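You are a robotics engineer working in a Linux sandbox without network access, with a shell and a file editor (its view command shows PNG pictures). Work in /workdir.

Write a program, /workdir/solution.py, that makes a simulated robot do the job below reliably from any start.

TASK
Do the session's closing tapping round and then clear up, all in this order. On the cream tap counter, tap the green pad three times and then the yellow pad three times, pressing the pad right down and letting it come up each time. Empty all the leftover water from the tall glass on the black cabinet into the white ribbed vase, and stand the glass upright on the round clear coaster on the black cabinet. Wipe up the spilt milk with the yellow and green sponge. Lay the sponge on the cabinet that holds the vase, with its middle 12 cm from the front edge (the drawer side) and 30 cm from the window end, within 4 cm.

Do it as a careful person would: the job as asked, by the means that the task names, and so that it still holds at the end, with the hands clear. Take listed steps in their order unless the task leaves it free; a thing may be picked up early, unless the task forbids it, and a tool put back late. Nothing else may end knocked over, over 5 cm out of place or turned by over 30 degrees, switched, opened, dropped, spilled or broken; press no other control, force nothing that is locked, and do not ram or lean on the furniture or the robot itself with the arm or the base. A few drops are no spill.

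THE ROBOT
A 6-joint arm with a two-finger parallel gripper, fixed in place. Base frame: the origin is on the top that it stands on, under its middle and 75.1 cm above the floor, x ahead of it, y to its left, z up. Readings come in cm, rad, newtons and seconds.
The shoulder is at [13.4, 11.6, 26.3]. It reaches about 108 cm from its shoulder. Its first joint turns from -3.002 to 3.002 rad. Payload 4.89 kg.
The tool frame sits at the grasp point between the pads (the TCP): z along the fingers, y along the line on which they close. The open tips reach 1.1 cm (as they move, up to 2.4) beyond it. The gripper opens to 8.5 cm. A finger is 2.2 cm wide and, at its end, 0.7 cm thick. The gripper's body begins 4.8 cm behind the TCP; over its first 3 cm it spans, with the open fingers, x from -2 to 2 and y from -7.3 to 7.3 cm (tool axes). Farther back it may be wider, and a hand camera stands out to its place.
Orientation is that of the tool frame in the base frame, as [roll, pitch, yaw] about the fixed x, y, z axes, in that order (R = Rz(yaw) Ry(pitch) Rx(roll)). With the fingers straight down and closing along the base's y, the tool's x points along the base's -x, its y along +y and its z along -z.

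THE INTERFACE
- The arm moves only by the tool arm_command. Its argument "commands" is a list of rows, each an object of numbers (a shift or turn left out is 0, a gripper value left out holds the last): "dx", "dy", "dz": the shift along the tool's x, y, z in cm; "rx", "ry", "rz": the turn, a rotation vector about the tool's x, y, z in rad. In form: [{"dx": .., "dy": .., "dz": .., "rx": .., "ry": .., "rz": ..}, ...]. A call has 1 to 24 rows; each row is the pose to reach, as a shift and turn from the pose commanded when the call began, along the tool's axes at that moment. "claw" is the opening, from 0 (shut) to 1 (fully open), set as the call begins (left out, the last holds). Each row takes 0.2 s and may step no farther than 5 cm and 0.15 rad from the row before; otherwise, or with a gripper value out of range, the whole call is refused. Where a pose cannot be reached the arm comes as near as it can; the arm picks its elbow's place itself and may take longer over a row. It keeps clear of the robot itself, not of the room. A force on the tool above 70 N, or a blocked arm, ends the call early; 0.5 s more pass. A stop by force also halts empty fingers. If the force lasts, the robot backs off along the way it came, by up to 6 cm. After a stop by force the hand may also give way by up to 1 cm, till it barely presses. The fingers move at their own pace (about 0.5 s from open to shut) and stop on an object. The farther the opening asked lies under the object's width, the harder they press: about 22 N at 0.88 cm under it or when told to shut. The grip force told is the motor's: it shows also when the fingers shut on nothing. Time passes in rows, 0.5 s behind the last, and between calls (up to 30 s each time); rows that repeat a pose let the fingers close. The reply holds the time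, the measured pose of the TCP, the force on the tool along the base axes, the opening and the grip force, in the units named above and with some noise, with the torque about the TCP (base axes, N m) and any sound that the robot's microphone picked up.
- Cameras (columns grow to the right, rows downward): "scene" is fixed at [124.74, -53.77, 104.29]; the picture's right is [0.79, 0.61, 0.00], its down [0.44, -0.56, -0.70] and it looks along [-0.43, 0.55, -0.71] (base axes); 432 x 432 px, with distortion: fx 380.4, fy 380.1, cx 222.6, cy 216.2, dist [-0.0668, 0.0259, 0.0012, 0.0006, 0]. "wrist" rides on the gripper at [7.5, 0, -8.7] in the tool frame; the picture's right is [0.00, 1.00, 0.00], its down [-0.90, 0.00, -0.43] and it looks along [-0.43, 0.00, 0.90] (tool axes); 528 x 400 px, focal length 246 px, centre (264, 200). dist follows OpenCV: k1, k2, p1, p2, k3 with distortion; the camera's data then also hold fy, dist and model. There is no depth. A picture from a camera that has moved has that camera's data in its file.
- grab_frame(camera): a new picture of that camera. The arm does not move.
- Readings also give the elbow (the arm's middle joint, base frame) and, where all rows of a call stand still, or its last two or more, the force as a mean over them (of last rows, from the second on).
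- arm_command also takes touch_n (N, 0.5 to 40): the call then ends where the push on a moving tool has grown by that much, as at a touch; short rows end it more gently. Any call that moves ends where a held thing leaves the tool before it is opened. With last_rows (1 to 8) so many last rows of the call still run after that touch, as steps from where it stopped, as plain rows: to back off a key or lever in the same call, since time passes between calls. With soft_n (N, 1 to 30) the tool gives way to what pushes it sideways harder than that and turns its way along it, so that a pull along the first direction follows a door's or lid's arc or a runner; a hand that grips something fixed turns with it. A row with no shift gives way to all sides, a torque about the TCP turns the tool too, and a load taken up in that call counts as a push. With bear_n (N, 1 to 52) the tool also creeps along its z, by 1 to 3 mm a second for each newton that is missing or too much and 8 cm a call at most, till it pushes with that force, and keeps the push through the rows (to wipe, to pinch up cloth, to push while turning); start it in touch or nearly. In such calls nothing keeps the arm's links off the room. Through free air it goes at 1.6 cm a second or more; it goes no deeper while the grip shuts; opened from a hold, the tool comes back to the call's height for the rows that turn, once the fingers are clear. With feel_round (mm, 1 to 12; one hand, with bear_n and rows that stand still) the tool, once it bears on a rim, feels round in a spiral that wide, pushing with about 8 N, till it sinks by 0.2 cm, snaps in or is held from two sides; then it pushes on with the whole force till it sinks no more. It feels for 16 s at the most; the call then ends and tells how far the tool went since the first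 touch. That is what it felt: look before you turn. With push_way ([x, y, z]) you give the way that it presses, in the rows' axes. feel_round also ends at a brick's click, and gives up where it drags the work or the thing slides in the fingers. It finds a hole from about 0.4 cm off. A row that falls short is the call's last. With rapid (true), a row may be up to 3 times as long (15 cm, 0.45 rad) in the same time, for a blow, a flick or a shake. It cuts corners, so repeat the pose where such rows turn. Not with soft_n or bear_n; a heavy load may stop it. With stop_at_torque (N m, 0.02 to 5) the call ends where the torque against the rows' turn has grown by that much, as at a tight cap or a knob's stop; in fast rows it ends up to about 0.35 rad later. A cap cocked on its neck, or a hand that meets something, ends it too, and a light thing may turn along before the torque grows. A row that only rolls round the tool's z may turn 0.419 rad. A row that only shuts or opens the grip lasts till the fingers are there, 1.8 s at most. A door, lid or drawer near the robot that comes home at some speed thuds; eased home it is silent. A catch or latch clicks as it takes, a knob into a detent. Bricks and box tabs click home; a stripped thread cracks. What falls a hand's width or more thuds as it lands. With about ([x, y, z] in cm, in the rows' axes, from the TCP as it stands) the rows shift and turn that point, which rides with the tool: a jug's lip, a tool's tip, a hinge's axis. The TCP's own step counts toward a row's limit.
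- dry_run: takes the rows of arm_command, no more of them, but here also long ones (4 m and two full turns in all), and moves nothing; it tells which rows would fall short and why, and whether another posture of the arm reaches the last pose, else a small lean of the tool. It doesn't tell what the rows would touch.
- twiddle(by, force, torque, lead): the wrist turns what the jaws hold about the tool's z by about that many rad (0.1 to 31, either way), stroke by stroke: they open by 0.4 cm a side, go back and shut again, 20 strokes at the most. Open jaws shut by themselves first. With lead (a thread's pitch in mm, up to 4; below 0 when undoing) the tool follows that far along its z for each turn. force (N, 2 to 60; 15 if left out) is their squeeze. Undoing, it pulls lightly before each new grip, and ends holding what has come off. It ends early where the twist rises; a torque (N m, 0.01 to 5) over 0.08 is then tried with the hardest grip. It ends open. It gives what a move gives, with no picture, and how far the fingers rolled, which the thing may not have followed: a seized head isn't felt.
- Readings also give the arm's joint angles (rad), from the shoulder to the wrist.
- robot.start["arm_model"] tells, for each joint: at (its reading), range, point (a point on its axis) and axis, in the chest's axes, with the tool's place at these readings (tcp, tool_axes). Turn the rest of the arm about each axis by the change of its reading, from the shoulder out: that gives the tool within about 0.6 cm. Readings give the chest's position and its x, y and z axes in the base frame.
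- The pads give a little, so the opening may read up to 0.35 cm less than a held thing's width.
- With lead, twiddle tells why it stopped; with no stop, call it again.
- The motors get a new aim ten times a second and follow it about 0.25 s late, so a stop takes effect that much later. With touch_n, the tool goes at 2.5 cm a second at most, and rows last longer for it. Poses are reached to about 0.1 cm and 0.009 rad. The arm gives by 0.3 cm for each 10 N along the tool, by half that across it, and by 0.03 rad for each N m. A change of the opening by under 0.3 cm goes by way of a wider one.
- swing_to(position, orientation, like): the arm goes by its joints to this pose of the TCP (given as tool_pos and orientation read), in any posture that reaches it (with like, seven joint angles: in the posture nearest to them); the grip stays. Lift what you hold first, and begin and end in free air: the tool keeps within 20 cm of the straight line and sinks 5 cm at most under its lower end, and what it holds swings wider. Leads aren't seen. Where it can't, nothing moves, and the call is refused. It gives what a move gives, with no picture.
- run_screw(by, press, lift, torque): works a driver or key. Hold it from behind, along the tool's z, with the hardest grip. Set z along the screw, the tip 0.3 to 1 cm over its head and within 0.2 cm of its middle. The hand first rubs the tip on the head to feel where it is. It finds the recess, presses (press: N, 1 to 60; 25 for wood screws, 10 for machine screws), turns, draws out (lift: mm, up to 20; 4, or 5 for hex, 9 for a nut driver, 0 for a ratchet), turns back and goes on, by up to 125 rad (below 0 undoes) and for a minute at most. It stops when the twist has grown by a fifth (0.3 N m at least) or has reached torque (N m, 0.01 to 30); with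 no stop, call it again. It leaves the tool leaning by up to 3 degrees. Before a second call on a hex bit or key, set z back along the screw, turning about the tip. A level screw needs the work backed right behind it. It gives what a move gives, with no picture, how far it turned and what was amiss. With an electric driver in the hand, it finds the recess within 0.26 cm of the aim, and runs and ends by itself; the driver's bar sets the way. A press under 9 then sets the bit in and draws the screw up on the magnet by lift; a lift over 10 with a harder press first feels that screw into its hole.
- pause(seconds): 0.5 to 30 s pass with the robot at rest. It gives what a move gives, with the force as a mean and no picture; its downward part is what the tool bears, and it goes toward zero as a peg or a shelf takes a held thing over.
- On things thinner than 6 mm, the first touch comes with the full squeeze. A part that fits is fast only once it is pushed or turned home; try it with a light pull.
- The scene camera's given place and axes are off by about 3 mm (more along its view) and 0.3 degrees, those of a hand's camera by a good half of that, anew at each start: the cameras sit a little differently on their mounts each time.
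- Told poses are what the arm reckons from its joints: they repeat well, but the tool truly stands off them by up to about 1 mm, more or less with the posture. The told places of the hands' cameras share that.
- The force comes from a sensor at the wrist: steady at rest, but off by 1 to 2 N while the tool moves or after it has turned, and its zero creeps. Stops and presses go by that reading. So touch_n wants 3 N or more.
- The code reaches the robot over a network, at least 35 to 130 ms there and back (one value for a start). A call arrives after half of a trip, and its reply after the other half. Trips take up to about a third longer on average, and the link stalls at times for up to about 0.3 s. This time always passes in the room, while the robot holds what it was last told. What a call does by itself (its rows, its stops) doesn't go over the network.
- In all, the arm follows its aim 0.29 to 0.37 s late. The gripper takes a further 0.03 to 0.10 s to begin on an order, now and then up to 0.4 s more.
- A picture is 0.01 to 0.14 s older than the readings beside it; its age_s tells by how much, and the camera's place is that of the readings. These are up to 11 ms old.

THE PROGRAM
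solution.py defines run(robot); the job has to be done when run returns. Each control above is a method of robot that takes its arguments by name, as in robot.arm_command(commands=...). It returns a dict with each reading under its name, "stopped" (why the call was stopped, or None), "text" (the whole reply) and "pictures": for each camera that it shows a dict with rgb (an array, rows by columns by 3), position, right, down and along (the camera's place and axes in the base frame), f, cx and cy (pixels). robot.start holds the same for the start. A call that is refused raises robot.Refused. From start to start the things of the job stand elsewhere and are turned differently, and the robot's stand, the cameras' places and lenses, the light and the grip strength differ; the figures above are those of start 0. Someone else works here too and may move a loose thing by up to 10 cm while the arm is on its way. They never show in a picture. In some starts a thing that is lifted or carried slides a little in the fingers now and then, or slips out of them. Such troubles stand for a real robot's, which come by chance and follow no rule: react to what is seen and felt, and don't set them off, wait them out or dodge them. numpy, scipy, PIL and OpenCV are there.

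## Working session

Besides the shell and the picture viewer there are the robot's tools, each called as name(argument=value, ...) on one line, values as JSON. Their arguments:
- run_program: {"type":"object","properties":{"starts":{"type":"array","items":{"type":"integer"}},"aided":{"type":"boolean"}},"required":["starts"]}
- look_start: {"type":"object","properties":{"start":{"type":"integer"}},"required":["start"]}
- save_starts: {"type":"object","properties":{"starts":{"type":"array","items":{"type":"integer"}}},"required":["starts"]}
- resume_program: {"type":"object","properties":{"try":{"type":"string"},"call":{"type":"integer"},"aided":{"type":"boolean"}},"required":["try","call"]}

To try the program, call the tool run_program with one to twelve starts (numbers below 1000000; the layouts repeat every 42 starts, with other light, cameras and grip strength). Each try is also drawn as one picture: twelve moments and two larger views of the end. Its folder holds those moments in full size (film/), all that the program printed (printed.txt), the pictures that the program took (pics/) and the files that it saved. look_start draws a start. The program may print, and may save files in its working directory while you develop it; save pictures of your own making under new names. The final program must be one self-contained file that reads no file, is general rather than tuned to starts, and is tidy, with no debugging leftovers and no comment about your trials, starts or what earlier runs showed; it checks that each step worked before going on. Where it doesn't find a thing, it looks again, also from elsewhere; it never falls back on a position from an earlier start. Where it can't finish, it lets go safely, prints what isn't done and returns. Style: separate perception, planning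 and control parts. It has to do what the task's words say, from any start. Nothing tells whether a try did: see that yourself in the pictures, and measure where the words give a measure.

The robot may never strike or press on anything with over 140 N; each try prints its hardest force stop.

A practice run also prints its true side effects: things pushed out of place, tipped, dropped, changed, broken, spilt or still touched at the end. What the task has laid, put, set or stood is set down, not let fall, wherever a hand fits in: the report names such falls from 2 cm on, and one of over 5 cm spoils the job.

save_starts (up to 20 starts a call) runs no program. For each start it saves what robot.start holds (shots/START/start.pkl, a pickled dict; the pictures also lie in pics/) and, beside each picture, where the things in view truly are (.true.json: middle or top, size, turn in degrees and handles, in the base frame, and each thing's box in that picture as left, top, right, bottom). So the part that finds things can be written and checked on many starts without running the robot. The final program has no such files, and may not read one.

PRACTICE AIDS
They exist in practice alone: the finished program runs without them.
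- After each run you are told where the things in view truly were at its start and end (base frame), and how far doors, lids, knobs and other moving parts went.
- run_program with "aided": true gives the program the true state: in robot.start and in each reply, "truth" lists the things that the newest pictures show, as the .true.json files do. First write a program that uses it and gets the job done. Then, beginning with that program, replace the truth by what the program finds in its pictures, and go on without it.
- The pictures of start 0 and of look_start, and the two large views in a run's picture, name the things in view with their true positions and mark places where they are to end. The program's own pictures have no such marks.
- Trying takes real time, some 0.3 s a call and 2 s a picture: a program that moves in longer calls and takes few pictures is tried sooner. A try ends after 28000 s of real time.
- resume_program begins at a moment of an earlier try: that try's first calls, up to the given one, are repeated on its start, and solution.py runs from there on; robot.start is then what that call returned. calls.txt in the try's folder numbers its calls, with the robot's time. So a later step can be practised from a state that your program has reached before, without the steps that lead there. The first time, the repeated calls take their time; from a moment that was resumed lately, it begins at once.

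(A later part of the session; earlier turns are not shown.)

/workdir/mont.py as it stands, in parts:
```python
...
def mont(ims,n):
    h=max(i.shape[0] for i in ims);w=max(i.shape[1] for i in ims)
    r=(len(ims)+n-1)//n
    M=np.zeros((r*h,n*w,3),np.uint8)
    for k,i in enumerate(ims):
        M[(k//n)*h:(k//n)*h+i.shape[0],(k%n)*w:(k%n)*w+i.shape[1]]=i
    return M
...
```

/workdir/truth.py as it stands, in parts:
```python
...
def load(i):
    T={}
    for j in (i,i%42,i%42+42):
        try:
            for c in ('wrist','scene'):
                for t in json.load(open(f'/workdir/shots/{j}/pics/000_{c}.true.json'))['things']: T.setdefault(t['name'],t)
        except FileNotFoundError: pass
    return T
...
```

run_program(starts=[0], aided=true)

```text
start 0: the program ran to its end; ended at 204 s after 107 calls; force stops 0; side effects: none; picture: runs/008_start0/film.png
truly, at the start (base frame, cm): green tapping pad middle [45.9, -4.0, 4.3], slid to -0.0 (shut 0.0, open 0.6); yellow tapping pad middle [52.9, -4.0, 4.3], slid to -0.0 (shut 0.0, open 0.6); tall glass middle [86.4, 16.8, 7.9], turned -34.0 degrees; ribbed vase middle [104.4, 17.9, 13.6], turned 0.0 degrees; glass coaster middle [52.7, 23.7, 0.5], turned 66.0 degrees; sponge middle [103.0, -4.0, 1.6]; right cabinet top top [82.9, 13.0, 0.0], turned 0.0 degrees
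truly, at the end (base frame, cm): yellow tapping pad middle [52.9, -4.0, 4.3], slid to -0.0 (shut 0.0, open 0.6); tall glass middle [52.8, 23.9, 8.4], turned -42.0 degrees; ribbed vase middle [104.4, 17.9, 13.6], turned 0.0 degrees; sponge middle [98.7, -0.3, 1.6]; right cabinet top top [82.9, 13.0, 0.0], turned 0.0 degrees; red tapping pad middle [59.9, -4.0, 4.3], slid to -0.0 (shut 0.0, open 0.6); zero button middle [58.2, 2.8, 4.2], slid to -0.0 (shut 0.0, open 0.6); tap counter middle [52.9, 0.0, 1.8], turned 0.0 degrees; right cabinet upper drawer middle [82.9, 7.0, -22.7], slid to 0.0 (shut 0.0, open 40.0)
truly, parts that move: green tapping pad slides from 0 (shut) to 6 (open) mm: -0 at the start, -0 to 5.9 on the way, -0 at the end; yellow tapping pad slides from 0 (shut) to 6 (open) mm: -0 at the start, -0 to 5.3 on the way, -0 at the end; counter pointer turns from 0 (shut) to 243 (open) degrees: 0 at the start, 0 to 72.9 on the way, 72.9 at the end; zero button slides from 0 (shut) to 6 (open) mm: -0 at the start, -0 to -0 on the way, -0 at the end; red tapping pad slides from 0 (shut) to 6 (open) mm: -0 at the start, -0 to -0 on the way, -0 at the end; right cabinet upper drawer slides from 0 (shut) to 400 (open) mm: 0 at the start, 0 to 0 on the way, 0 at the end
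 39.2]}
pour95 t 111.5 [102.79  10.16  35.41] F [-1.1  1.7 -4.3] gap 6.67  
95 glass in tool [-1.34 -0.02  0.8 ] tilt 94 {'foot_top_z': [30.4, 40.4]}
pour116 t 116.3 [102.93  11.95  37.17] F [-1.6  1.1 -4.2] gap 6.67  
116 glass in tool [-1.4   0.01  0.74] tilt 115 {'foot_top_z': [30.5, 45.0]}
done t 119.9 [102.93  11.96  37.17] F [-1.4  1.6 -4.2] gap 6.67  
poured 3.4
back glass in tool [-1.57 -0.05  0.95] tilt 2 {'foot_top_z': [18.7, 34.7]}
near glass in tool [-1.63  0.02  0.86] tilt 2 {'foot_top_z': [4.6, 20.7]}
over t 139.8 [52.63 23.55 11.06] F [-0.4  0.4 -3.3] gap 6.67  
True
down t 142.3 [52.64 23.59 10.3 ] F [ 0.6 -0.1 -3.2] gap 6.67 stopped in row 10: the force on the tool changed by as much as was asked; the commanded pose now lies on the row's line, as far along as the tool got 
glass {'name': 'tall glass', 'centre': [52.8, 23.9, 8.4], 'size': [6.9, 6.8, 15.8], 'yaw': -42.0, 'tilt': 0, 'foot_top_z': [0.5, 16.3]} [52.7 23.7  0. ]
sponge grip True [[-0.93, 0.0, 0.37, 0.0], [0.0, 1.0, 0.0, 0.0], [-0.37, 0.0, -0.93, 3.0], [0.0, 0.0, 0.0, 1.0]]
False
sponge t 168.9 [103.01  -3.99   3.61] F [-1.5  1.   7.6] gap 2.33  
{'name': 'sponge', 'centre': [103.5, -4.1, 4.4], 'corners': [[103.7, 0.5, 3.8], [98.5, -2.4, 4.8], [103.6, -8.9, 5.1], [108.7, -5.0, 3.6]], 'top_z': 7.2} [0.99127613 0.35010777 3.47191535] [1.12381978 0.         2.78155156]
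wipe yaw -0.7112614714824774 2.4924709214482874
True
touch t 176.9 [75.85  1.21  4.83] F [ 0.  -1.6  8.5] gap 0.55 stopped in row 4: the force on the tool changed by as much as was asked; the commanded pose now lies on the row's line, as far along as the tool got 
wipe t 180.6 [86.11 -7.67  5.04] F [-2.6  2.7  6.1] gap 0.55  
{'name': 'sponge', 'centre': [86.6, -7.1, 1.9], 'corners': [[86.6, -2.2, 2.2], [81.4, -6.0, 0.9], [86.9, -12.0, 1.5], [91.7, -7.7, 0.6]], 'top_z': 4.4}
wipe t 184.4 [77.76  3.39  5.31] F [ 3.1 -2.6  5.5] gap 0.48  
{'name': 'sponge', 'centre': [78.8, 3.6, 1.9], 'corners': [[78.7, 8.5, 0.8], [73.7, 5.0, 2.8], [79.1, -1.3, 2.6], [84.1, 2.6, 0.9]], 'top_z': 4.8}
wipe t 188.1 [90.05 -3.09  4.98] F [-2.4  1.4  4.1] gap 0.4  
{'name': 'sponge', 'centre': [90.1, -1.9, 1.9], 'corners': [[87.1, 2.2, 2.7], [85.2, -3.9, 1.1], [93.7, -5.6, 3.0], [94.8, 0.4, 0.7]], 'top_z': 4.8}
True
lay t 195.4 [99.21 -1.21  4.94] F [ 0.7 -1.8  6.7] gap 0.4 stopped in row 5: the force on the tool changed by as much as was asked; the commanded pose now lies on the row's line, as far along as the tool got 
[-30.2  12.7   0. ]
```

```bash
cd /workdir; head -24 runs/008_start0/printed.txt | cut -c1-150; cat > showlog.py <<'E'
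import pickle,sys,cv2,mont
LOG=pickle.load(open(f'runs/{sys.argv[1]}/log.pkl','rb'))
if len(sys.argv)==2: print([(i,l['tag']) for i,l in enumerate(LOG)])
else:
    ims=[]
    for i in map(int,sys.argv[3:]):
        im=LOG[i]['cam']['rgb'][...,::-1].copy();cv2.putText(im,f"{i} {LOG[i]['tag']}",(5,15),0,0.5,(0,255,255),1);ims.append(im)
    cv2.imwrite('tmp/a.png',mont.mont(ims,int(sys.argv[2])))
E
python3 showlog.py 008_start0; python3 showlog.py 008_start0 3 1 2 3 8 9 10 12 13 16
```

```text
green t 29.6 [45.93 -3.95  6.74] F [ 0.1 -0.1  1.8] gap 0.0 stopped in row 14: the force on the tool changed by as much as was asked; the commanded po
green t 36.5 [45.93 -4.03  6.72] F [0.4 0.4 1. ] gap 0.0 stopped in row 15: the force on the tool changed by as much as was asked; the commanded pose 
green t 43.7 [45.89 -4.    6.72] F [0.3 0.  1.4] gap 0.0 stopped in row 15: the force on the tool changed by as much as was asked; the commanded pose 
yellow t 52.2 [52.92 -3.99  6.77] F [-0.5  0.1  2.9] gap 0.0 stopped in row 15: the force on the tool changed by as much as was asked; the commanded p
yellow t 58.9 [52.93 -4.    6.78] F [-0.5  0.   2.6] gap 0.0 stopped in row 14: the force on the tool changed by as much as was asked; the commanded p
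yellow t 65.8 [52.93 -4.    6.77] F [-0.2 -0.1  2. ] gap 0.0 stopped in row 14: the force on the tool changed by as much as was asked; the commanded p
{'name': 'counter pointer', 'centre': [48.3, 2.9, 3.9], 'moves': 'turns', 'axis': [0.0, 0.0, -1.0], 'pivot': [48.4, 2.8, 3.7], 'now': 72.9, 'shut_open
touch False
shut t 85.2 [86.33 16.57  9.51] F [0.7 0.7 2.7] gap 6.76  
shut glass in tool [-1.38 -0.03  0.87] tilt 0 {'foot_top_z': [0.0, 15.8]}
weight 6.699999999999999
lift glass in tool [-1.4  -0.07  0.9 ] tilt 0 {'foot_top_z': [1.1, 17.0]}
ready glass in tool [-1.32 -0.09  0.83] tilt 0 {'foot_top_z': [19.0, 34.9]}
48 glass in tool [-1.4  -0.06  0.83] tilt 48 {'foot_top_z': [21.7, 39.2]}
pour66 t 103.8 [102.61   9.01  32.68] F [-1.1  1.5 -6.9] gap 6.67  
66 glass in tool [-1.4  -0.02  0.8 ] tilt 65 {'foot_top_z': [24.4, 39.3]}
pour80 t 107.4 [102.77   9.28  33.67] F [-1.3  1.4 -5.2] gap 6.67  
80 glass in tool [-1.31 -0.06  0.83] tilt 79 {'foot_top_z': [27.3, 39.2]}
pour95 t 111.5 [102.79  10.16  35.41] F [-1.1  1.7 -4.3] gap 6.67  
95 glass in tool [-1.34 -0.02  0.8 ] tilt 94 {'foot_top_z': [30.4, 40.4]}
pour116 t 116.3 [102.93  11.95  37.17] F [-1.6  1.1 -4.2] gap 6.67  
116 glass in tool [-1.4   0.01  0.74] tilt 115 {'foot_top_z': [30.5, 45.0]}
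done t 119.9 [102.93  11.96  37.17] F [-1.4  1.6 -4.2] gap 6.67  
poured 3.4
[(0, 'start'), (1, 'survey0'), (2, 'survey1'), (3, 'survey2'), (4, 'tap'), (5, 'tap'), (6, 'tap'), (7, 'tap'), (8, 'tap'), (9, 'glass_high'), (10, 'glass_near'), (11, 'glass_at'), (12, 'held'), (13, 'ready'), (14, 'ready'), (15, 'tilt'), (16, 'pouring'), (17, 'pouring'), (18, 'poured'), (19, 'back'), (20, 'coaster_near'), (21, 'coaster_near'), (22, 'placed'), (23, 'milk'), (24, 'milk'), (25, 'sponge'), (26, 'sponge_near'), (27, 'sponge_held'), (28, 'wiping'), (29, 'wiping'), (30, 'wiping'), (31, 'wiped'), (32, 'sponge_held'), (33, 'end')]
```

View /workdir/tmp/a.png

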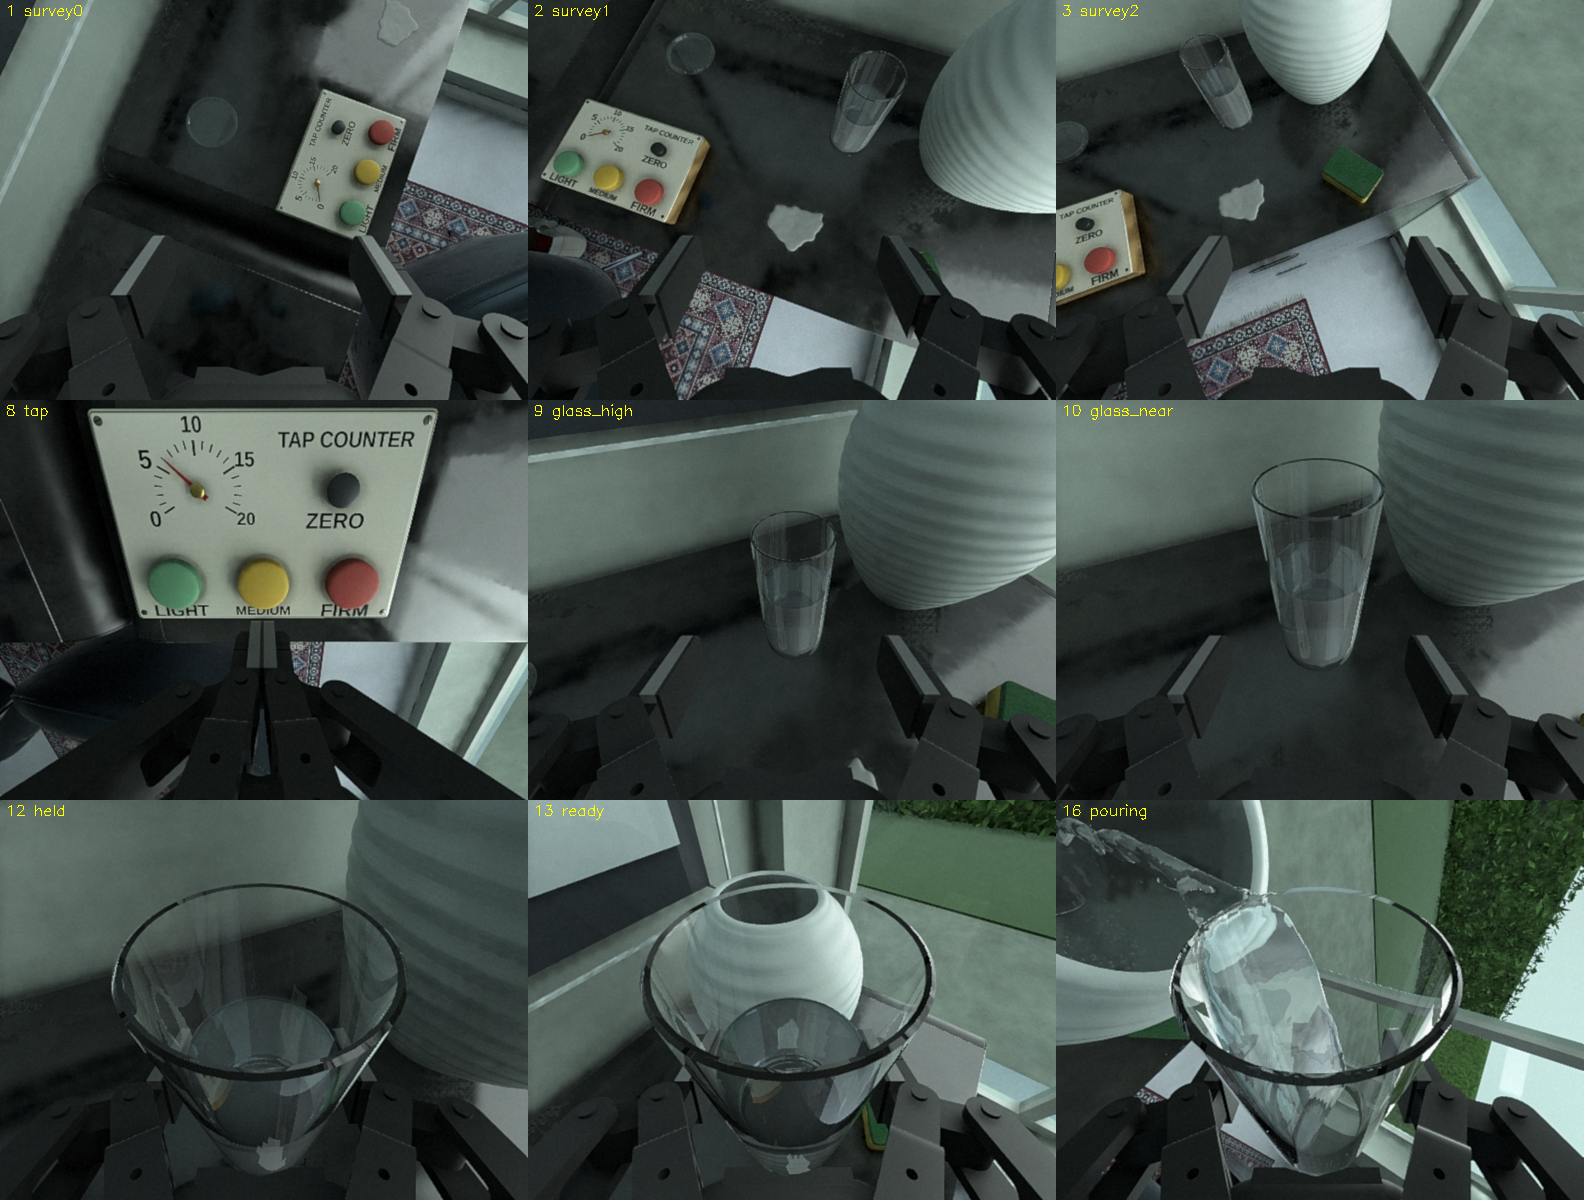

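```bash
cd /workdir; ls; ls src exp runs; cat src/p0_head.py
```

```text
exp
geo.py
mont.py
pics
runs
shots
showlog.py
solution.py
src
start0
summ.py
tmp
truth.py
exp:
aided.py
base.py
core.py
e1.py
e2.py
study1.py
study2.py
study3.py

runs:
002_start1
005_start19
006_start0
007_start0
008_start0

src:
p0_head.py
p2_plan.py
p3_control.py
"""Closing round at the black cabinet: tap the counter, empty the glass into the vase,
stand it on the coaster, wipe up the milk and lay the sponge in its place.

Lengths are in cm, angles in rad, forces in N. Poses are 4 x 4 matrices in the base frame;
the geometry helpers work on whole stacks of them at once.

Parts: shapes, geometry, perception, planning, control, the job.
"""
import itertools
from dataclasses import dataclass, field

import cv2
import numpy as np
from scipy import ndimage, optimize
from scipy.sparse.csgraph import dijkstra
from scipy.spatial.transform import Rotation

# ======================================================================================
# Shapes of the things and of the furniture
# ======================================================================================

PAD_PITCH, PAD_RADIUS, PAD_TOP, PAD_TRAVEL = 7.0, 1.9, 4.9, 0.6
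COUNTER_HALF, COUNTER_TOP = np.array([11.0, 7.5]), 3.6
PAD_PLACES = {"green": (-PAD_PITCH, -4.0), "yellow": (0.0, -4.0), "red": (PAD_PITCH, -4.0)}
DIAL_PLACE, DIAL_STEP = (-4.7, 2.8), np.radians(12.15)

GLASS_RADIUS, GLASS_HEIGHT = 3.4, 15.8
COASTER_RADIUS, COASTER_HEIGHT = 4.55, 0.85
VASE_HEIGHT, VASE_MOUTH = 27.2, 4.8
VASE_OUTLINE = np.array([[0, 0], [4.8, 0], [7.6, 4], [9.7, 8.5], [11.0, 13], [11.3, 17], [10.5, 21],
                         [8.5, 24.5], [5.8, 27.3], [0, 27.3]])
SPONGE_HALF, SPONGE_HEIGHT = np.array([4.5, 3.0]), 3.2

# The cabinet's frame has its origin at the front corner on the window end:
# x runs along the front edge towards the window, y towards the wall.
CABINET_LENGTH, CABINET_DEPTH = 92.0, 53.4
PICTURE_CASE = (np.array([-101.0, 47.3, 18.2]), np.array([-13.0, 70.0, 300.0]))
SPONGE_GOAL = np.array([-30.0, 12.0, 0.0])


class Unfinished(Exception):
    """A step of the job cannot be done."""


# ======================================================================================
# Geometry
# ======================================================================================

X, Y, Z = np.eye(3)


def dot(a, b):
    return (a * b).sum(-1)


def norm(v):
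    return np.linalg.norm(v, axis=-1)


def unit(v):
    return v / norm(v)[..., None]


def heading(angle):
    angle = np.asarray(angle, float)
    return np.stack([np.cos(angle), np.sin(angle), np.zeros_like(angle)], -1)


def bearing(v):
    return np.arctan2(v[..., 1], v[..., 0])


def wrap(angle, period=2 * np.pi):
    return (angle + period / 2) % period - period / 2


def flat(point):
    return point * [1.0, 1.0, 0.0]


def shift(v):
    v = np.asarray(v, float)
    pose = np.tile(np.eye(4), v.shape[:-1] + (1, 1))
    pose[..., :3, 3] = v
    return pose


def turn(axis, angle):
    """Turn about the x (0), y (1) or z (2) axis."""
    angle = np.asarray(angle, float)
    pose = np.tile(np.eye(4), angle.shape + (1, 1))
    i, j = (axis + 1) % 3, (axis + 2) % 3
    pose[..., i, i] = pose[..., j, j] = np.cos(angle)
    pose[..., j, i] = np.sin(angle)
    pose[..., i, j] = -np.sin(angle)
    return pose


def stance(point, yaw):
    """Pose of something upright."""
    return shift(point) @ turn(2, yaw)


def pointing(azimuth, pitch, roll=0.0):
    """Tool axes with the fingers `pitch` below the level; roll 0 has the camera underneath."""
    return turn(2, azimuth) @ turn(1, np.pi / 2 + np.asarray(pitch)) @ turn(2, roll)


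def origin(pose):
    return pose[..., :3, 3]


def yaw_of(pose):
    return bearing(pose[..., :3, 0])


def inverse(pose):
    return np.linalg.inv(pose)


def placed(pose, points):
    """Points given in the pose's frame, in the frame outside it."""
    points = np.asarray(points, float)
    if points.ndim == 1:
        return pose[..., :3, :3] @ points + origin(pose)
    return points @ np.swapaxes(pose[..., :3, :3], -1, -2) + origin(pose)[..., None, :]


def turn_between(a, b):
    """Rotation vector from pose a to pose b, in a's axes."""
    return Rotation.from_matrix(np.swapaxes(a[..., :3, :3], -1, -2) @ b[..., :3, :3]).as_rotvec()


def blend(a, b, share):
    """Poses on the straight way from a to b."""
    share = np.asarray(share, float)[..., None]
    pose = shift(origin(a) + share * (origin(b) - origin(a)))
    pose[..., :3, :3] = a[:3, :3] @ Rotation.from_rotvec(share * turn_between(a, b)).as_matrix()
    return pose


def ring(radius, height, count):
    return radius * heading(np.arange(count) * 2 * np.pi / count) + height * Z


def grid(*values):
    """Every combination of the values, as one flat array for each of them."""
    return [axis.ravel() for axis in np.meshgrid(*values, indexing="ij")]
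```

```bash
cd /workdir; cat src/p2_plan.py
```

```text
# ======================================================================================
# Planning
# ======================================================================================

class Kinematics:
    """Closed-form model of the arm in the posture that it starts in (elbow up)."""

    def __init__(self, start):
        model = start["arm_model"]
        used = [0, 1, 3, 4, 5, 6]
        points = np.array(model["point"])[used]
        self.low, self.high = np.array(model["range"])[used].T
        self.shoulder = np.array(start["chest position"]) + points[0]
        across = np.array(model["axis"][1])
        self.upper = norm(np.cross(points[2] - points[1], across))
        self.fore = norm(np.cross(points[3] - points[2], across))
        self.offset = dot(points[4] - points[0], across)
        fingers = np.array(model["tool_axes"])[:, 2]
        self.knuckle = norm(np.cross(np.array(model["tcp"]) - points[4], fingers))
        self.hand = dot(np.array(model["tcp"]) - points[4], fingers)

    def solve(self, pose):
        """Joint angles, and the slack (about cm) to the arm's limits: below 0 it is out of reach."""
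        side, fingers = pose[..., :3, 0], pose[..., :3, 2]
        wrist = origin(pose) - self.hand * fingers - self.shoulder
        radius = norm(wrist[..., :2])
        swing = bearing(wrist) - np.arcsin(np.minimum(1.0, self.offset / radius))
        out, across = heading(swing), heading(swing + np.pi / 2)
        lean = np.arctan2(-fingers[..., 2], dot(fingers, out))
        knuckle = np.sin(lean)[..., None] * out + np.cos(lean)[..., None] * Z
        end = wrist - self.knuckle * knuckle
        ahead, up = dot(end, out), end[..., 2]
        span = np.hypot(ahead, up)
        bend = (span ** 2 - self.upper ** 2 - self.fore ** 2) / (2 * self.upper * self.fore)
        elbow = np.arccos(np.clip(bend, -1, 1))
        lift = np.arctan2(ahead, up) - np.arctan2(self.fore * np.sin(elbow),
                                                  self.upper + self.fore * np.cos(elbow))
        middle = (self.low[3] + self.high[3]) / 2
        joints = np.stack([swing, lift, elbow, middle + wrap(lift + elbow + np.pi / 2 - lean - middle),
                           np.arccos(np.clip(dot(fingers, across), -1, 1)),
                           np.arctan2(dot(side, np.cross(knuckle, fingers)), -dot(side, knuckle))], -1)
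        slack = np.minimum.reduce([20 * np.minimum(joints - self.low + [0, 0, 1, 0, 0, 0],
                                                   self.high - joints).min(-1),
                                   3 * (self.upper + self.fore - span),
                                   20 * (np.sin(joints[..., 4]) - 0.15), radius - self.offset - 2])
        return joints, slack

    def links(self, joints):
        """Elbow, forearm's end and wrist, and the directions across the arm, of the knuckle and fingers."""
        out, across = heading(joints[..., 0]), heading(joints[..., 0] + np.pi / 2)

        def leaning(angle):
            return np.sin(angle)[..., None] * out + np.cos(angle)[..., None] * Z

        fore = joints[..., 1] + joints[..., 2]
        lean = fore - joints[..., 3] + np.pi / 2
        elbow = self.shoulder + self.upper * leaning(joints[..., 1])
        end = elbow + self.fore * leaning(fore)
        knuckle = leaning(lean)
        fingers = np.cos(joints[..., 4:5]) * across + np.sin(joints[..., 4:5]) * leaning(lean + np.pi / 2)
        return elbow, end, end + self.offset * across + self.knuckle * knuckle, across, knuckle, fingers

    def pose(self, joints):
        _, _, wrist, _, knuckle, fingers = self.links(joints)
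        side = -np.cos(joints[..., 5:]) * knuckle + np.sin(joints[..., 5:]) * np.cross(knuckle, fingers)
        pose = shift(wrist + self.hand * fingers)
        pose[..., :3, :3] = np.stack([side, np.cross(fingers, side), fingers], -1)
        return pose

    def spheres(self, joints):
        """Centres and radii of spheres that cover the upper arm, the forearm and the wrist."""
        elbow, end, wrist, across, knuckle, fingers = self.links(joints)
        upper = [(self.shoulder + share * (elbow - self.shoulder) + 14 * across, 5.6)
                 for share in np.arange(0, 1, 0.2)] + [(elbow + 15 * across, 6.5)]
        fore = [(elbow + across, 6.0)] + [(elbow + share * (end - elbow) + across, 4.4)
                                          for share in np.arange(0.2, 0.9, 0.2)]
        housing = [(end - across, 6.0), (end + 6 * across, 5.5), (wrist - 11.5 * knuckle, 5.2),
                   (wrist - 5 * knuckle, 4.4), (wrist - 1.5 * fingers, 4.9)]
        return [(np.stack([centre for centre, _ in group], -2), np.array([radius for _, radius in group]))
                for group in (upper, fore, housing)]


# Spheres (x, y, z, radius) in the tool frame.
HAND = np.array([[0, 0, -20, 4.4], [0, 0, -16, 4.3], [0, 0, -12, 4.2], [0, 0, -9, 3.9],
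                 [-4.3, 0, -9.7, 2.9], [8.2, 0, -10, 2.6], [5, 0, -11.5, 1.5]]
                + [[0, side * y, z, radius] for side in (1, -1)
                   for y, z, radius in ((4.9, -6.3, 2.4), (4.9, -3.2, 1.8))])
FINGERTIPS = np.array([[0, 4.3, 0, 1.4], [0, -4.3, 0, 1.4]])
# The same for what is held, in its own frame.
GLASS_SPHERES = np.vstack([[[0, 0, z, GLASS_RADIUS] for z in (3.4, 6.4, 9.4, 12.4)]]
                          + [np.c_[ring(GLASS_RADIUS, z, 12), np.zeros(12)] for z in (0, GLASS_HEIGHT)])
SPONGE_SPHERES = np.array([[x, y, 1.6, 1.8] for x in (-3, 0, 3) for y in (-1.6, 1.6)])

CAMERA_PLACE, CAMERA_TILT = np.array([7.5, 0.0, -8.7]), np.radians(25.5)
SHUT_TIP = 2.4
STAND = (np.array([-25.0, -26.0, 0.0]), np.array([16.0, 15.0, 10.5]))


def box_distance(points, low, high):
    beyond = np.maximum(low - points, points - high)
    return norm(np.maximum(beyond, 0)) + np.minimum(beyond.max(-1), 0)


def round_distance(points, centre, outline):
    """Distance to an upright, round and convex body with this (radius, height) outline."""
    section = np.stack([norm(points[..., :2] - centre[:2]), points[..., 2]], -1)
    normals = unit(np.diff(outline, axis=0)[:, ::-1] * [1, -1])
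    return (section @ normals.T - dot(normals, outline[:-1])).max(-1)


def cylinder(radius, height):
    return np.array([[0, 0], [radius, 0], [radius, height], [0, height]])


@dataclass
class Layout:
    """Where everything was last seen. What is in the hand or not yet found is None."""
    cabinet: np.ndarray = None
    counter: np.ndarray = None
    sponge: np.ndarray = None
    vase: np.ndarray = None
    glass: np.ndarray = None
    coaster: np.ndarray = None
    milk: np.ndarray = field(default_factory=lambda: np.zeros((0, 3)))


class Planner:
    """Chooses grips, viewpoints and ways that keep the arm clear of the room."""

    def __init__(self, kinematics, layout):
        self.arm, self.layout = kinematics, layout
        self.random = np.random.default_rng(0)

    # ---- clearance ----

    def distance(self, points, ignore=()):
        """Distance of points to the walls and to the things, the cabinet's top left aside."""
        layout = self.layout
        local = placed(inverse(layout.cabinet), points)
        found = [CABINET_DEPTH - local[..., 1], 1.0 - local[..., 0], box_distance(local, *PICTURE_CASE),
                 box_distance(points, *STAND), round_distance(points, self.arm.shoulder, cylinder(7.0, 33.0))]
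        for name, half, top in (("counter", COUNTER_HALF, PAD_TOP), ("sponge", SPONGE_HALF, SPONGE_HEIGHT)):
            if name not in ignore and getattr(layout, name) is not None:
                inside = placed(inverse(getattr(layout, name)), points)
                found.append(box_distance(inside, np.r_[-half, -9], np.r_[half, top]))
        for name, outline in (("vase", VASE_OUTLINE), ("glass", cylinder(GLASS_RADIUS, GLASS_HEIGHT)),
                              ("coaster", cylinder(COASTER_RADIUS, COASTER_HEIGHT))):
            if name not in ignore and getattr(layout, name) is not None:
                found.append(round_distance(points, getattr(layout, name), outline))
        return np.minimum.reduce(found)

    def margin(self, pose, load=None, ignore=(), low=False):
        """Least room (cm) that the arm, the hand and its load have in each pose.

        `load` holds spheres in the tool frame. The hand may come near the things in `ignore`,
        and with `low` the fingers and the load may come down to the cabinet's top.
        """
        joints, slack = self.arm.solve(pose)
        (upper, upper_r), (fore, fore_r), (housing, housing_r) = self.arm.spheres(joints)
        tips = FINGERTIPS if load is None else np.vstack([FINGERTIPS, load])
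        hand, hand_r = placed(pose, np.vstack([HAND, tips])[:, :3]), np.r_[HAND[:, 3], tips[:, 3]]
        links, links_r = np.concatenate([upper[..., 1:, :], fore, housing], -2), np.r_[upper_r[1:], fore_r, housing_r]
        grounded = len(HAND) if low else len(hand_r)

        def apart(a, a_r, b, b_r):
            return (norm(a[..., :, None, :] - b[..., None, :, :]) - a_r[:, None] - b_r).min((-1, -2))

        return np.minimum.reduce([
            slack,
            (np.minimum(self.distance(links), links[..., 2]) - links_r).min(-1),
            (self.distance(hand, ignore) - hand_r).min(-1),
            (hand[..., :grounded, 2] - hand_r[:grounded]).min(-1),
            apart(housing, housing_r, upper, upper_r) + 2.0,
            apart(hand, hand_r, upper, upper_r),
            apart(hand[..., 2:, :], hand_r[2:], fore, fore_r) + 1.0])

    def path_margin(self, poses, *args, **kwargs):
        """Least margin along ways (first axis); a jump of the joints spoils a way."""
        jump = np.abs(np.diff(self.arm.solve(poses)[0], axis=0)).max((0, -1)) > 1.2
        return self.margin(poses, *args, **kwargs).min(0) - 100 * jump

    # ---- ways ----

    def connect(self, start, goal, pose_of, weights, spread, load, ignore=(), low=False):
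        """Poses from start to goal, by a lazily checked roadmap in the space that pose_of maps."""
        def margin(values):
            return self.margin(pose_of(values), load, ignore, low)

        def between(a, b):
            return np.linspace(a, b, int(norm((b - a) * weights) / 1.5) + 3)

        ends = np.array([start, goal])
        end_margin = margin(ends)
        for wanted in (3.0, 1.5, 0.5):
            def clear(values):
                near_ends = end_margin - 0.4 + 0.15 * np.maximum(norm((values[:, None] - ends) * weights) - 4, 0)
                return margin(values) >= np.minimum(wanted, near_ends.min(1))

            share = np.clip(self.random.uniform(-0.4, 1.4, (500, 1)), 0, 1)
            scatter = self.random.normal(size=(500, len(start))) * self.random.uniform(0.1, 1.3, (500, 1))
            samples = start + share * (goal - start) + scatter * spread
            nodes = np.vstack([ends, samples[clear(samples)][:150]])
            cost = norm((nodes[:, None] - nodes) * weights) + 6.0
            checked = set()
            for _ in range(250):
                length, before = dijkstra(cost, indices=1, return_predecessors=True)
                if length[0] > 1e5:
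                    break
                chain = [0]
                while chain[-1] != 1:
                    chain.append(before[chain[-1]])
                edges = list(zip(chain, chain[1:]))
                for a, b in edges:
                    if (a, b) not in checked and not clear(between(nodes[a], nodes[b])).all():
                        cost[a, b] = cost[b, a] = 1e6
                        break
                    checked.add((a, b))
                else:
                    return [pose_of(between(nodes[a], nodes[b])) for a, b in edges]
        raise Unfinished("there is no clear way for the arm")

    def free_way(self, start, goal, load=None):
        """Legs of a way on which the hand may turn as it likes."""
        return self.connect(self.arm.solve(start)[0], self.arm.solve(goal)[0], self.arm.pose,
                            np.array([60, 60, 45, 25, 25, 10]), np.array([0.3, 0.3, 0.3, 0.4, 0.4, 0.4]), load)

    def upright_way(self, start, goal, grip, load):
        """Legs of a way on which the held thing stays upright; start and goal are its poses."""
        def values(pose):
            return np.r_[origin(pose), facing + wrap(yaw_of(pose) - facing)]

        facing = yaw_of(self.layout.cabinet) + np.pi / 4
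        return self.connect(values(start), values(goal), lambda v: stance(v[..., :3], v[..., 3]) @ grip,
                            np.array([1, 1, 1, 20]), np.array([9, 9, 9, 0.4]), load)

    # ---- the glass ----

    @staticmethod
    def carried(spheres, grip):
        """A thing's spheres in the tool frame; `grip` is the tool's pose in the thing's frame."""
        return np.c_[placed(inverse(grip), spheres[:, :3]), spheres[:, 3]]

    def side_azimuths(self):
        return yaw_of(self.layout.cabinet) + np.radians(np.arange(-30.0, 146.0, 5.0))

    def side_margin(self, foot, grip, ignore):
        """Margin of each azimuth for bringing the open hand to a glass that stands at `foot`."""
        back = np.array([0.0, 3.0, 6.0, 9.0, 12.0])[:, None, None] * X
        poses = stance(foot, self.side_azimuths()) @ shift(-back) @ grip
        return self.path_margin(poses, ignore=ignore)

    def best_azimuth(self, margin):
        """Of the azimuths with ample margin, the one nearest to facing the wall at a slant."""
        azimuths = self.side_azimuths()
        liking = np.minimum(margin, 4.0) - 0.6 * np.abs(azimuths - yaw_of(self.layout.cabinet) - 1.3)
        return azimuths[liking.argmax()], margin[liking.argmax()]

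    def glass_grip(self):
        """Grip and azimuth for the glass that also serve at the vase and at the coaster."""
        layout, choices = self.layout, []
        for height, pitch, liking in ((9.5, 24, 1.0), (10.5, 24, 0.6), (11.5, 24, 0.2), (12.0, 30, 0.0)):
            grip = shift([-0.2, 0, height]) @ pointing(0.0, np.radians(pitch), np.pi)
            azimuth, pick = self.best_azimuth(self.side_margin(layout.glass, grip, ("glass",)))
            place = self.side_margin(layout.coaster + COASTER_HEIGHT * Z, grip, ("glass",)).max()
            least = min(pick, place, self.pour(grip)[2] + 0.5, 2.0)
            choices.append((least + liking, least, grip, azimuth))
            if least >= 2.0:
                break
        _, least, grip, azimuth = max(choices, key=lambda choice: choice[0])
        if least < 0:
            raise Unfinished("no grip on the glass reaches both the vase and the coaster")
        return grip, azimuth

    def pour_poses(self, tilt, way, first, last, rise, short):
        """Poses of the glass while it tips towards `way`, with its lip over the vase's mouth.

        The lip lies at the angle `first` from the fingers' direction when the water starts and at
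        `last` in the end; it is `rise` over the mouth and `short` nearer to the robot.
        """
        tilt = tilt[:, None]
        degrees = np.degrees(tilt)
        inward = unit(flat(self.arm.shoulder - self.layout.vase))
        away = np.interp(degrees, [0, 20, 35, 48], [1, 0.62, 0.25, 0])[..., None]
        height = VASE_HEIGHT + rise + np.interp(degrees, [0, 48, 62, 80], [3.5, 2.0, 0.8, 0])
        lip = (self.layout.vase - 1.6 * heading(way) + short[:, None] * inward + height[..., None] * Z
               + away * (12 * inward - 5 * heading(way)))
        spin = first + (last - first) * np.interp(degrees, [48, 115], [0, 1])
        return (stance(lip, way) @ turn(1, tilt) @ shift([-GLASS_RADIUS, 0, -GLASS_HEIGHT]) @ turn(2, -spin))

    def pour(self, grip):
        """Tilts, the glass's pose at each of them, and the margin of the best way to pour."""
        way, first, change, rise, short = grid(
            yaw_of(self.layout.cabinet) + np.radians([70, 85, 100, 110, 120]), np.radians([50, 60, 70, 80, 90]),
            np.radians([-25, -12, 0, 12]), [3.2, 4.2], [0.0, 0.8, 1.6])
        values = np.array([way, first, first + change, rise, short])
        load = self.carried(GLASS_SPHERES, grip)
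        poses = self.pour_poses(np.radians([0, 25, 48, 65, 85, 100, 115]), *values)
        margin = self.path_margin(poses @ grip, load, ("glass",))
        liking = np.minimum(margin, 1.6) - 0.35 * short - 0.15 * rise - 0.5 * np.abs(first + change / 3 - np.pi / 2)
        best = liking.argmax()
        tilts = np.radians(np.arange(0.0, 116.0))
        return tilts, self.pour_poses(tilts, *values[:, [best]])[:, 0], margin[best]

    # ---- the sponge ----

    def sponge_margin(self, spots, grip, yaws, ignore=("sponge",)):
        """Margin of each yaw for working with the held sponge at all of these spots."""
        lifts = np.array([0.0, 5.0])[:, None, None, None] * Z
        poses = stance(np.asarray(spots)[:, None] + lifts, yaws) @ grip
        return self.margin(poses, self.carried(SPONGE_SPHERES, grip), ignore, low=True).min((0, 1))

    def sponge_yaw(self, spots, grip):
        """The yaw for those spots that has ample margin and points most nearly away from the robot."""
        offsets = np.radians(np.arange(-180.0, 180.0, 10.0))
        yaws = bearing(spots[0] - self.arm.shoulder) + offsets
        margin = self.sponge_margin(spots, grip, yaws)
        best = (np.minimum(margin, 2.5) - 0.3 * np.abs(offsets)).argmax()
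        return yaws[best], margin[best]

    def sponge_grip(self, goal):
        """Tool pose for picking the sponge, the grip once it is square in the fingers, and whether
        that pick is a square one. Far out the hand has to lean and may have to take it askew."""
        flip, along, skew, side, pitch, roll = grid(
            [0, np.pi], [0, -1.2, -2.4], np.radians([0, -10, 10, -20, 20]), np.radians([0, -8, 8, -15, 15]),
            np.radians([90, 78, 68, 58, 48, 40]), [0, np.pi])
        hold = shift(along[:, None] * X + 3.0 * Z)
        picks = (self.layout.sponge @ turn(2, flip) @ hold @ turn(2, skew) @ turn(0, side)
                 @ pointing(0.0, pitch, roll))
        margin = self.path_margin(shift(np.array([0.0, 6.0])[:, None, None] * Z) @ picks, None, ("sponge",), True)
        liking = (np.minimum(margin, 2.0) + 0.2 * along - 2.0 * np.abs(skew) - 4.0 * np.abs(side)
                  - 0.8 * np.abs(pitch - 1.2) - 100 * (margin < 0.3))
        tried = set()
        for k in np.argsort(-liking):
            if margin[k] < 0.3:
                break
            if (along[k], pitch[k], roll[k]) not in tried:
                grip = hold[k] @ pointing(0.0, pitch[k], roll[k])
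                if self.sponge_yaw([goal], grip)[1] > 1.0:
                    return picks[k], grip, abs(skew[k]) + abs(side[k]) < 0.2
                tried.add((along[k], pitch[k], roll[k]))
        raise Unfinished("the sponge is out of reach")

    # ---- viewpoints ----

    def viewpoint(self, target, distance, elevation, azimuth, load=None, off_axis=0.25, swing=1.6):
        """Tool pose, camera on top, that shows the target clear of the fingers from about that side."""
        extra, steeper, aside = grid([0, 4, 8, 14, 22], [0, -0.15, 0.15, -0.3, -0.5], np.linspace(-swing, swing, 17))
        rise, side = elevation + steeper, azimuth + aside
        eye = target + (distance + extra)[:, None] * (np.sin(rise)[:, None] * Z - np.cos(rise)[:, None] * heading(side))
        poses = shift(eye) @ pointing(side, rise - CAMERA_TILT + off_axis, np.pi) @ shift(-CAMERA_PLACE)
        margin = self.margin(poses, load)
        best = (np.minimum(margin, 3.0) - 0.06 * extra - 1.5 * np.abs(steeper) - 0.6 * np.abs(aside)).argmax()
        return poses[best] if margin[best] > 1.0 else None
```

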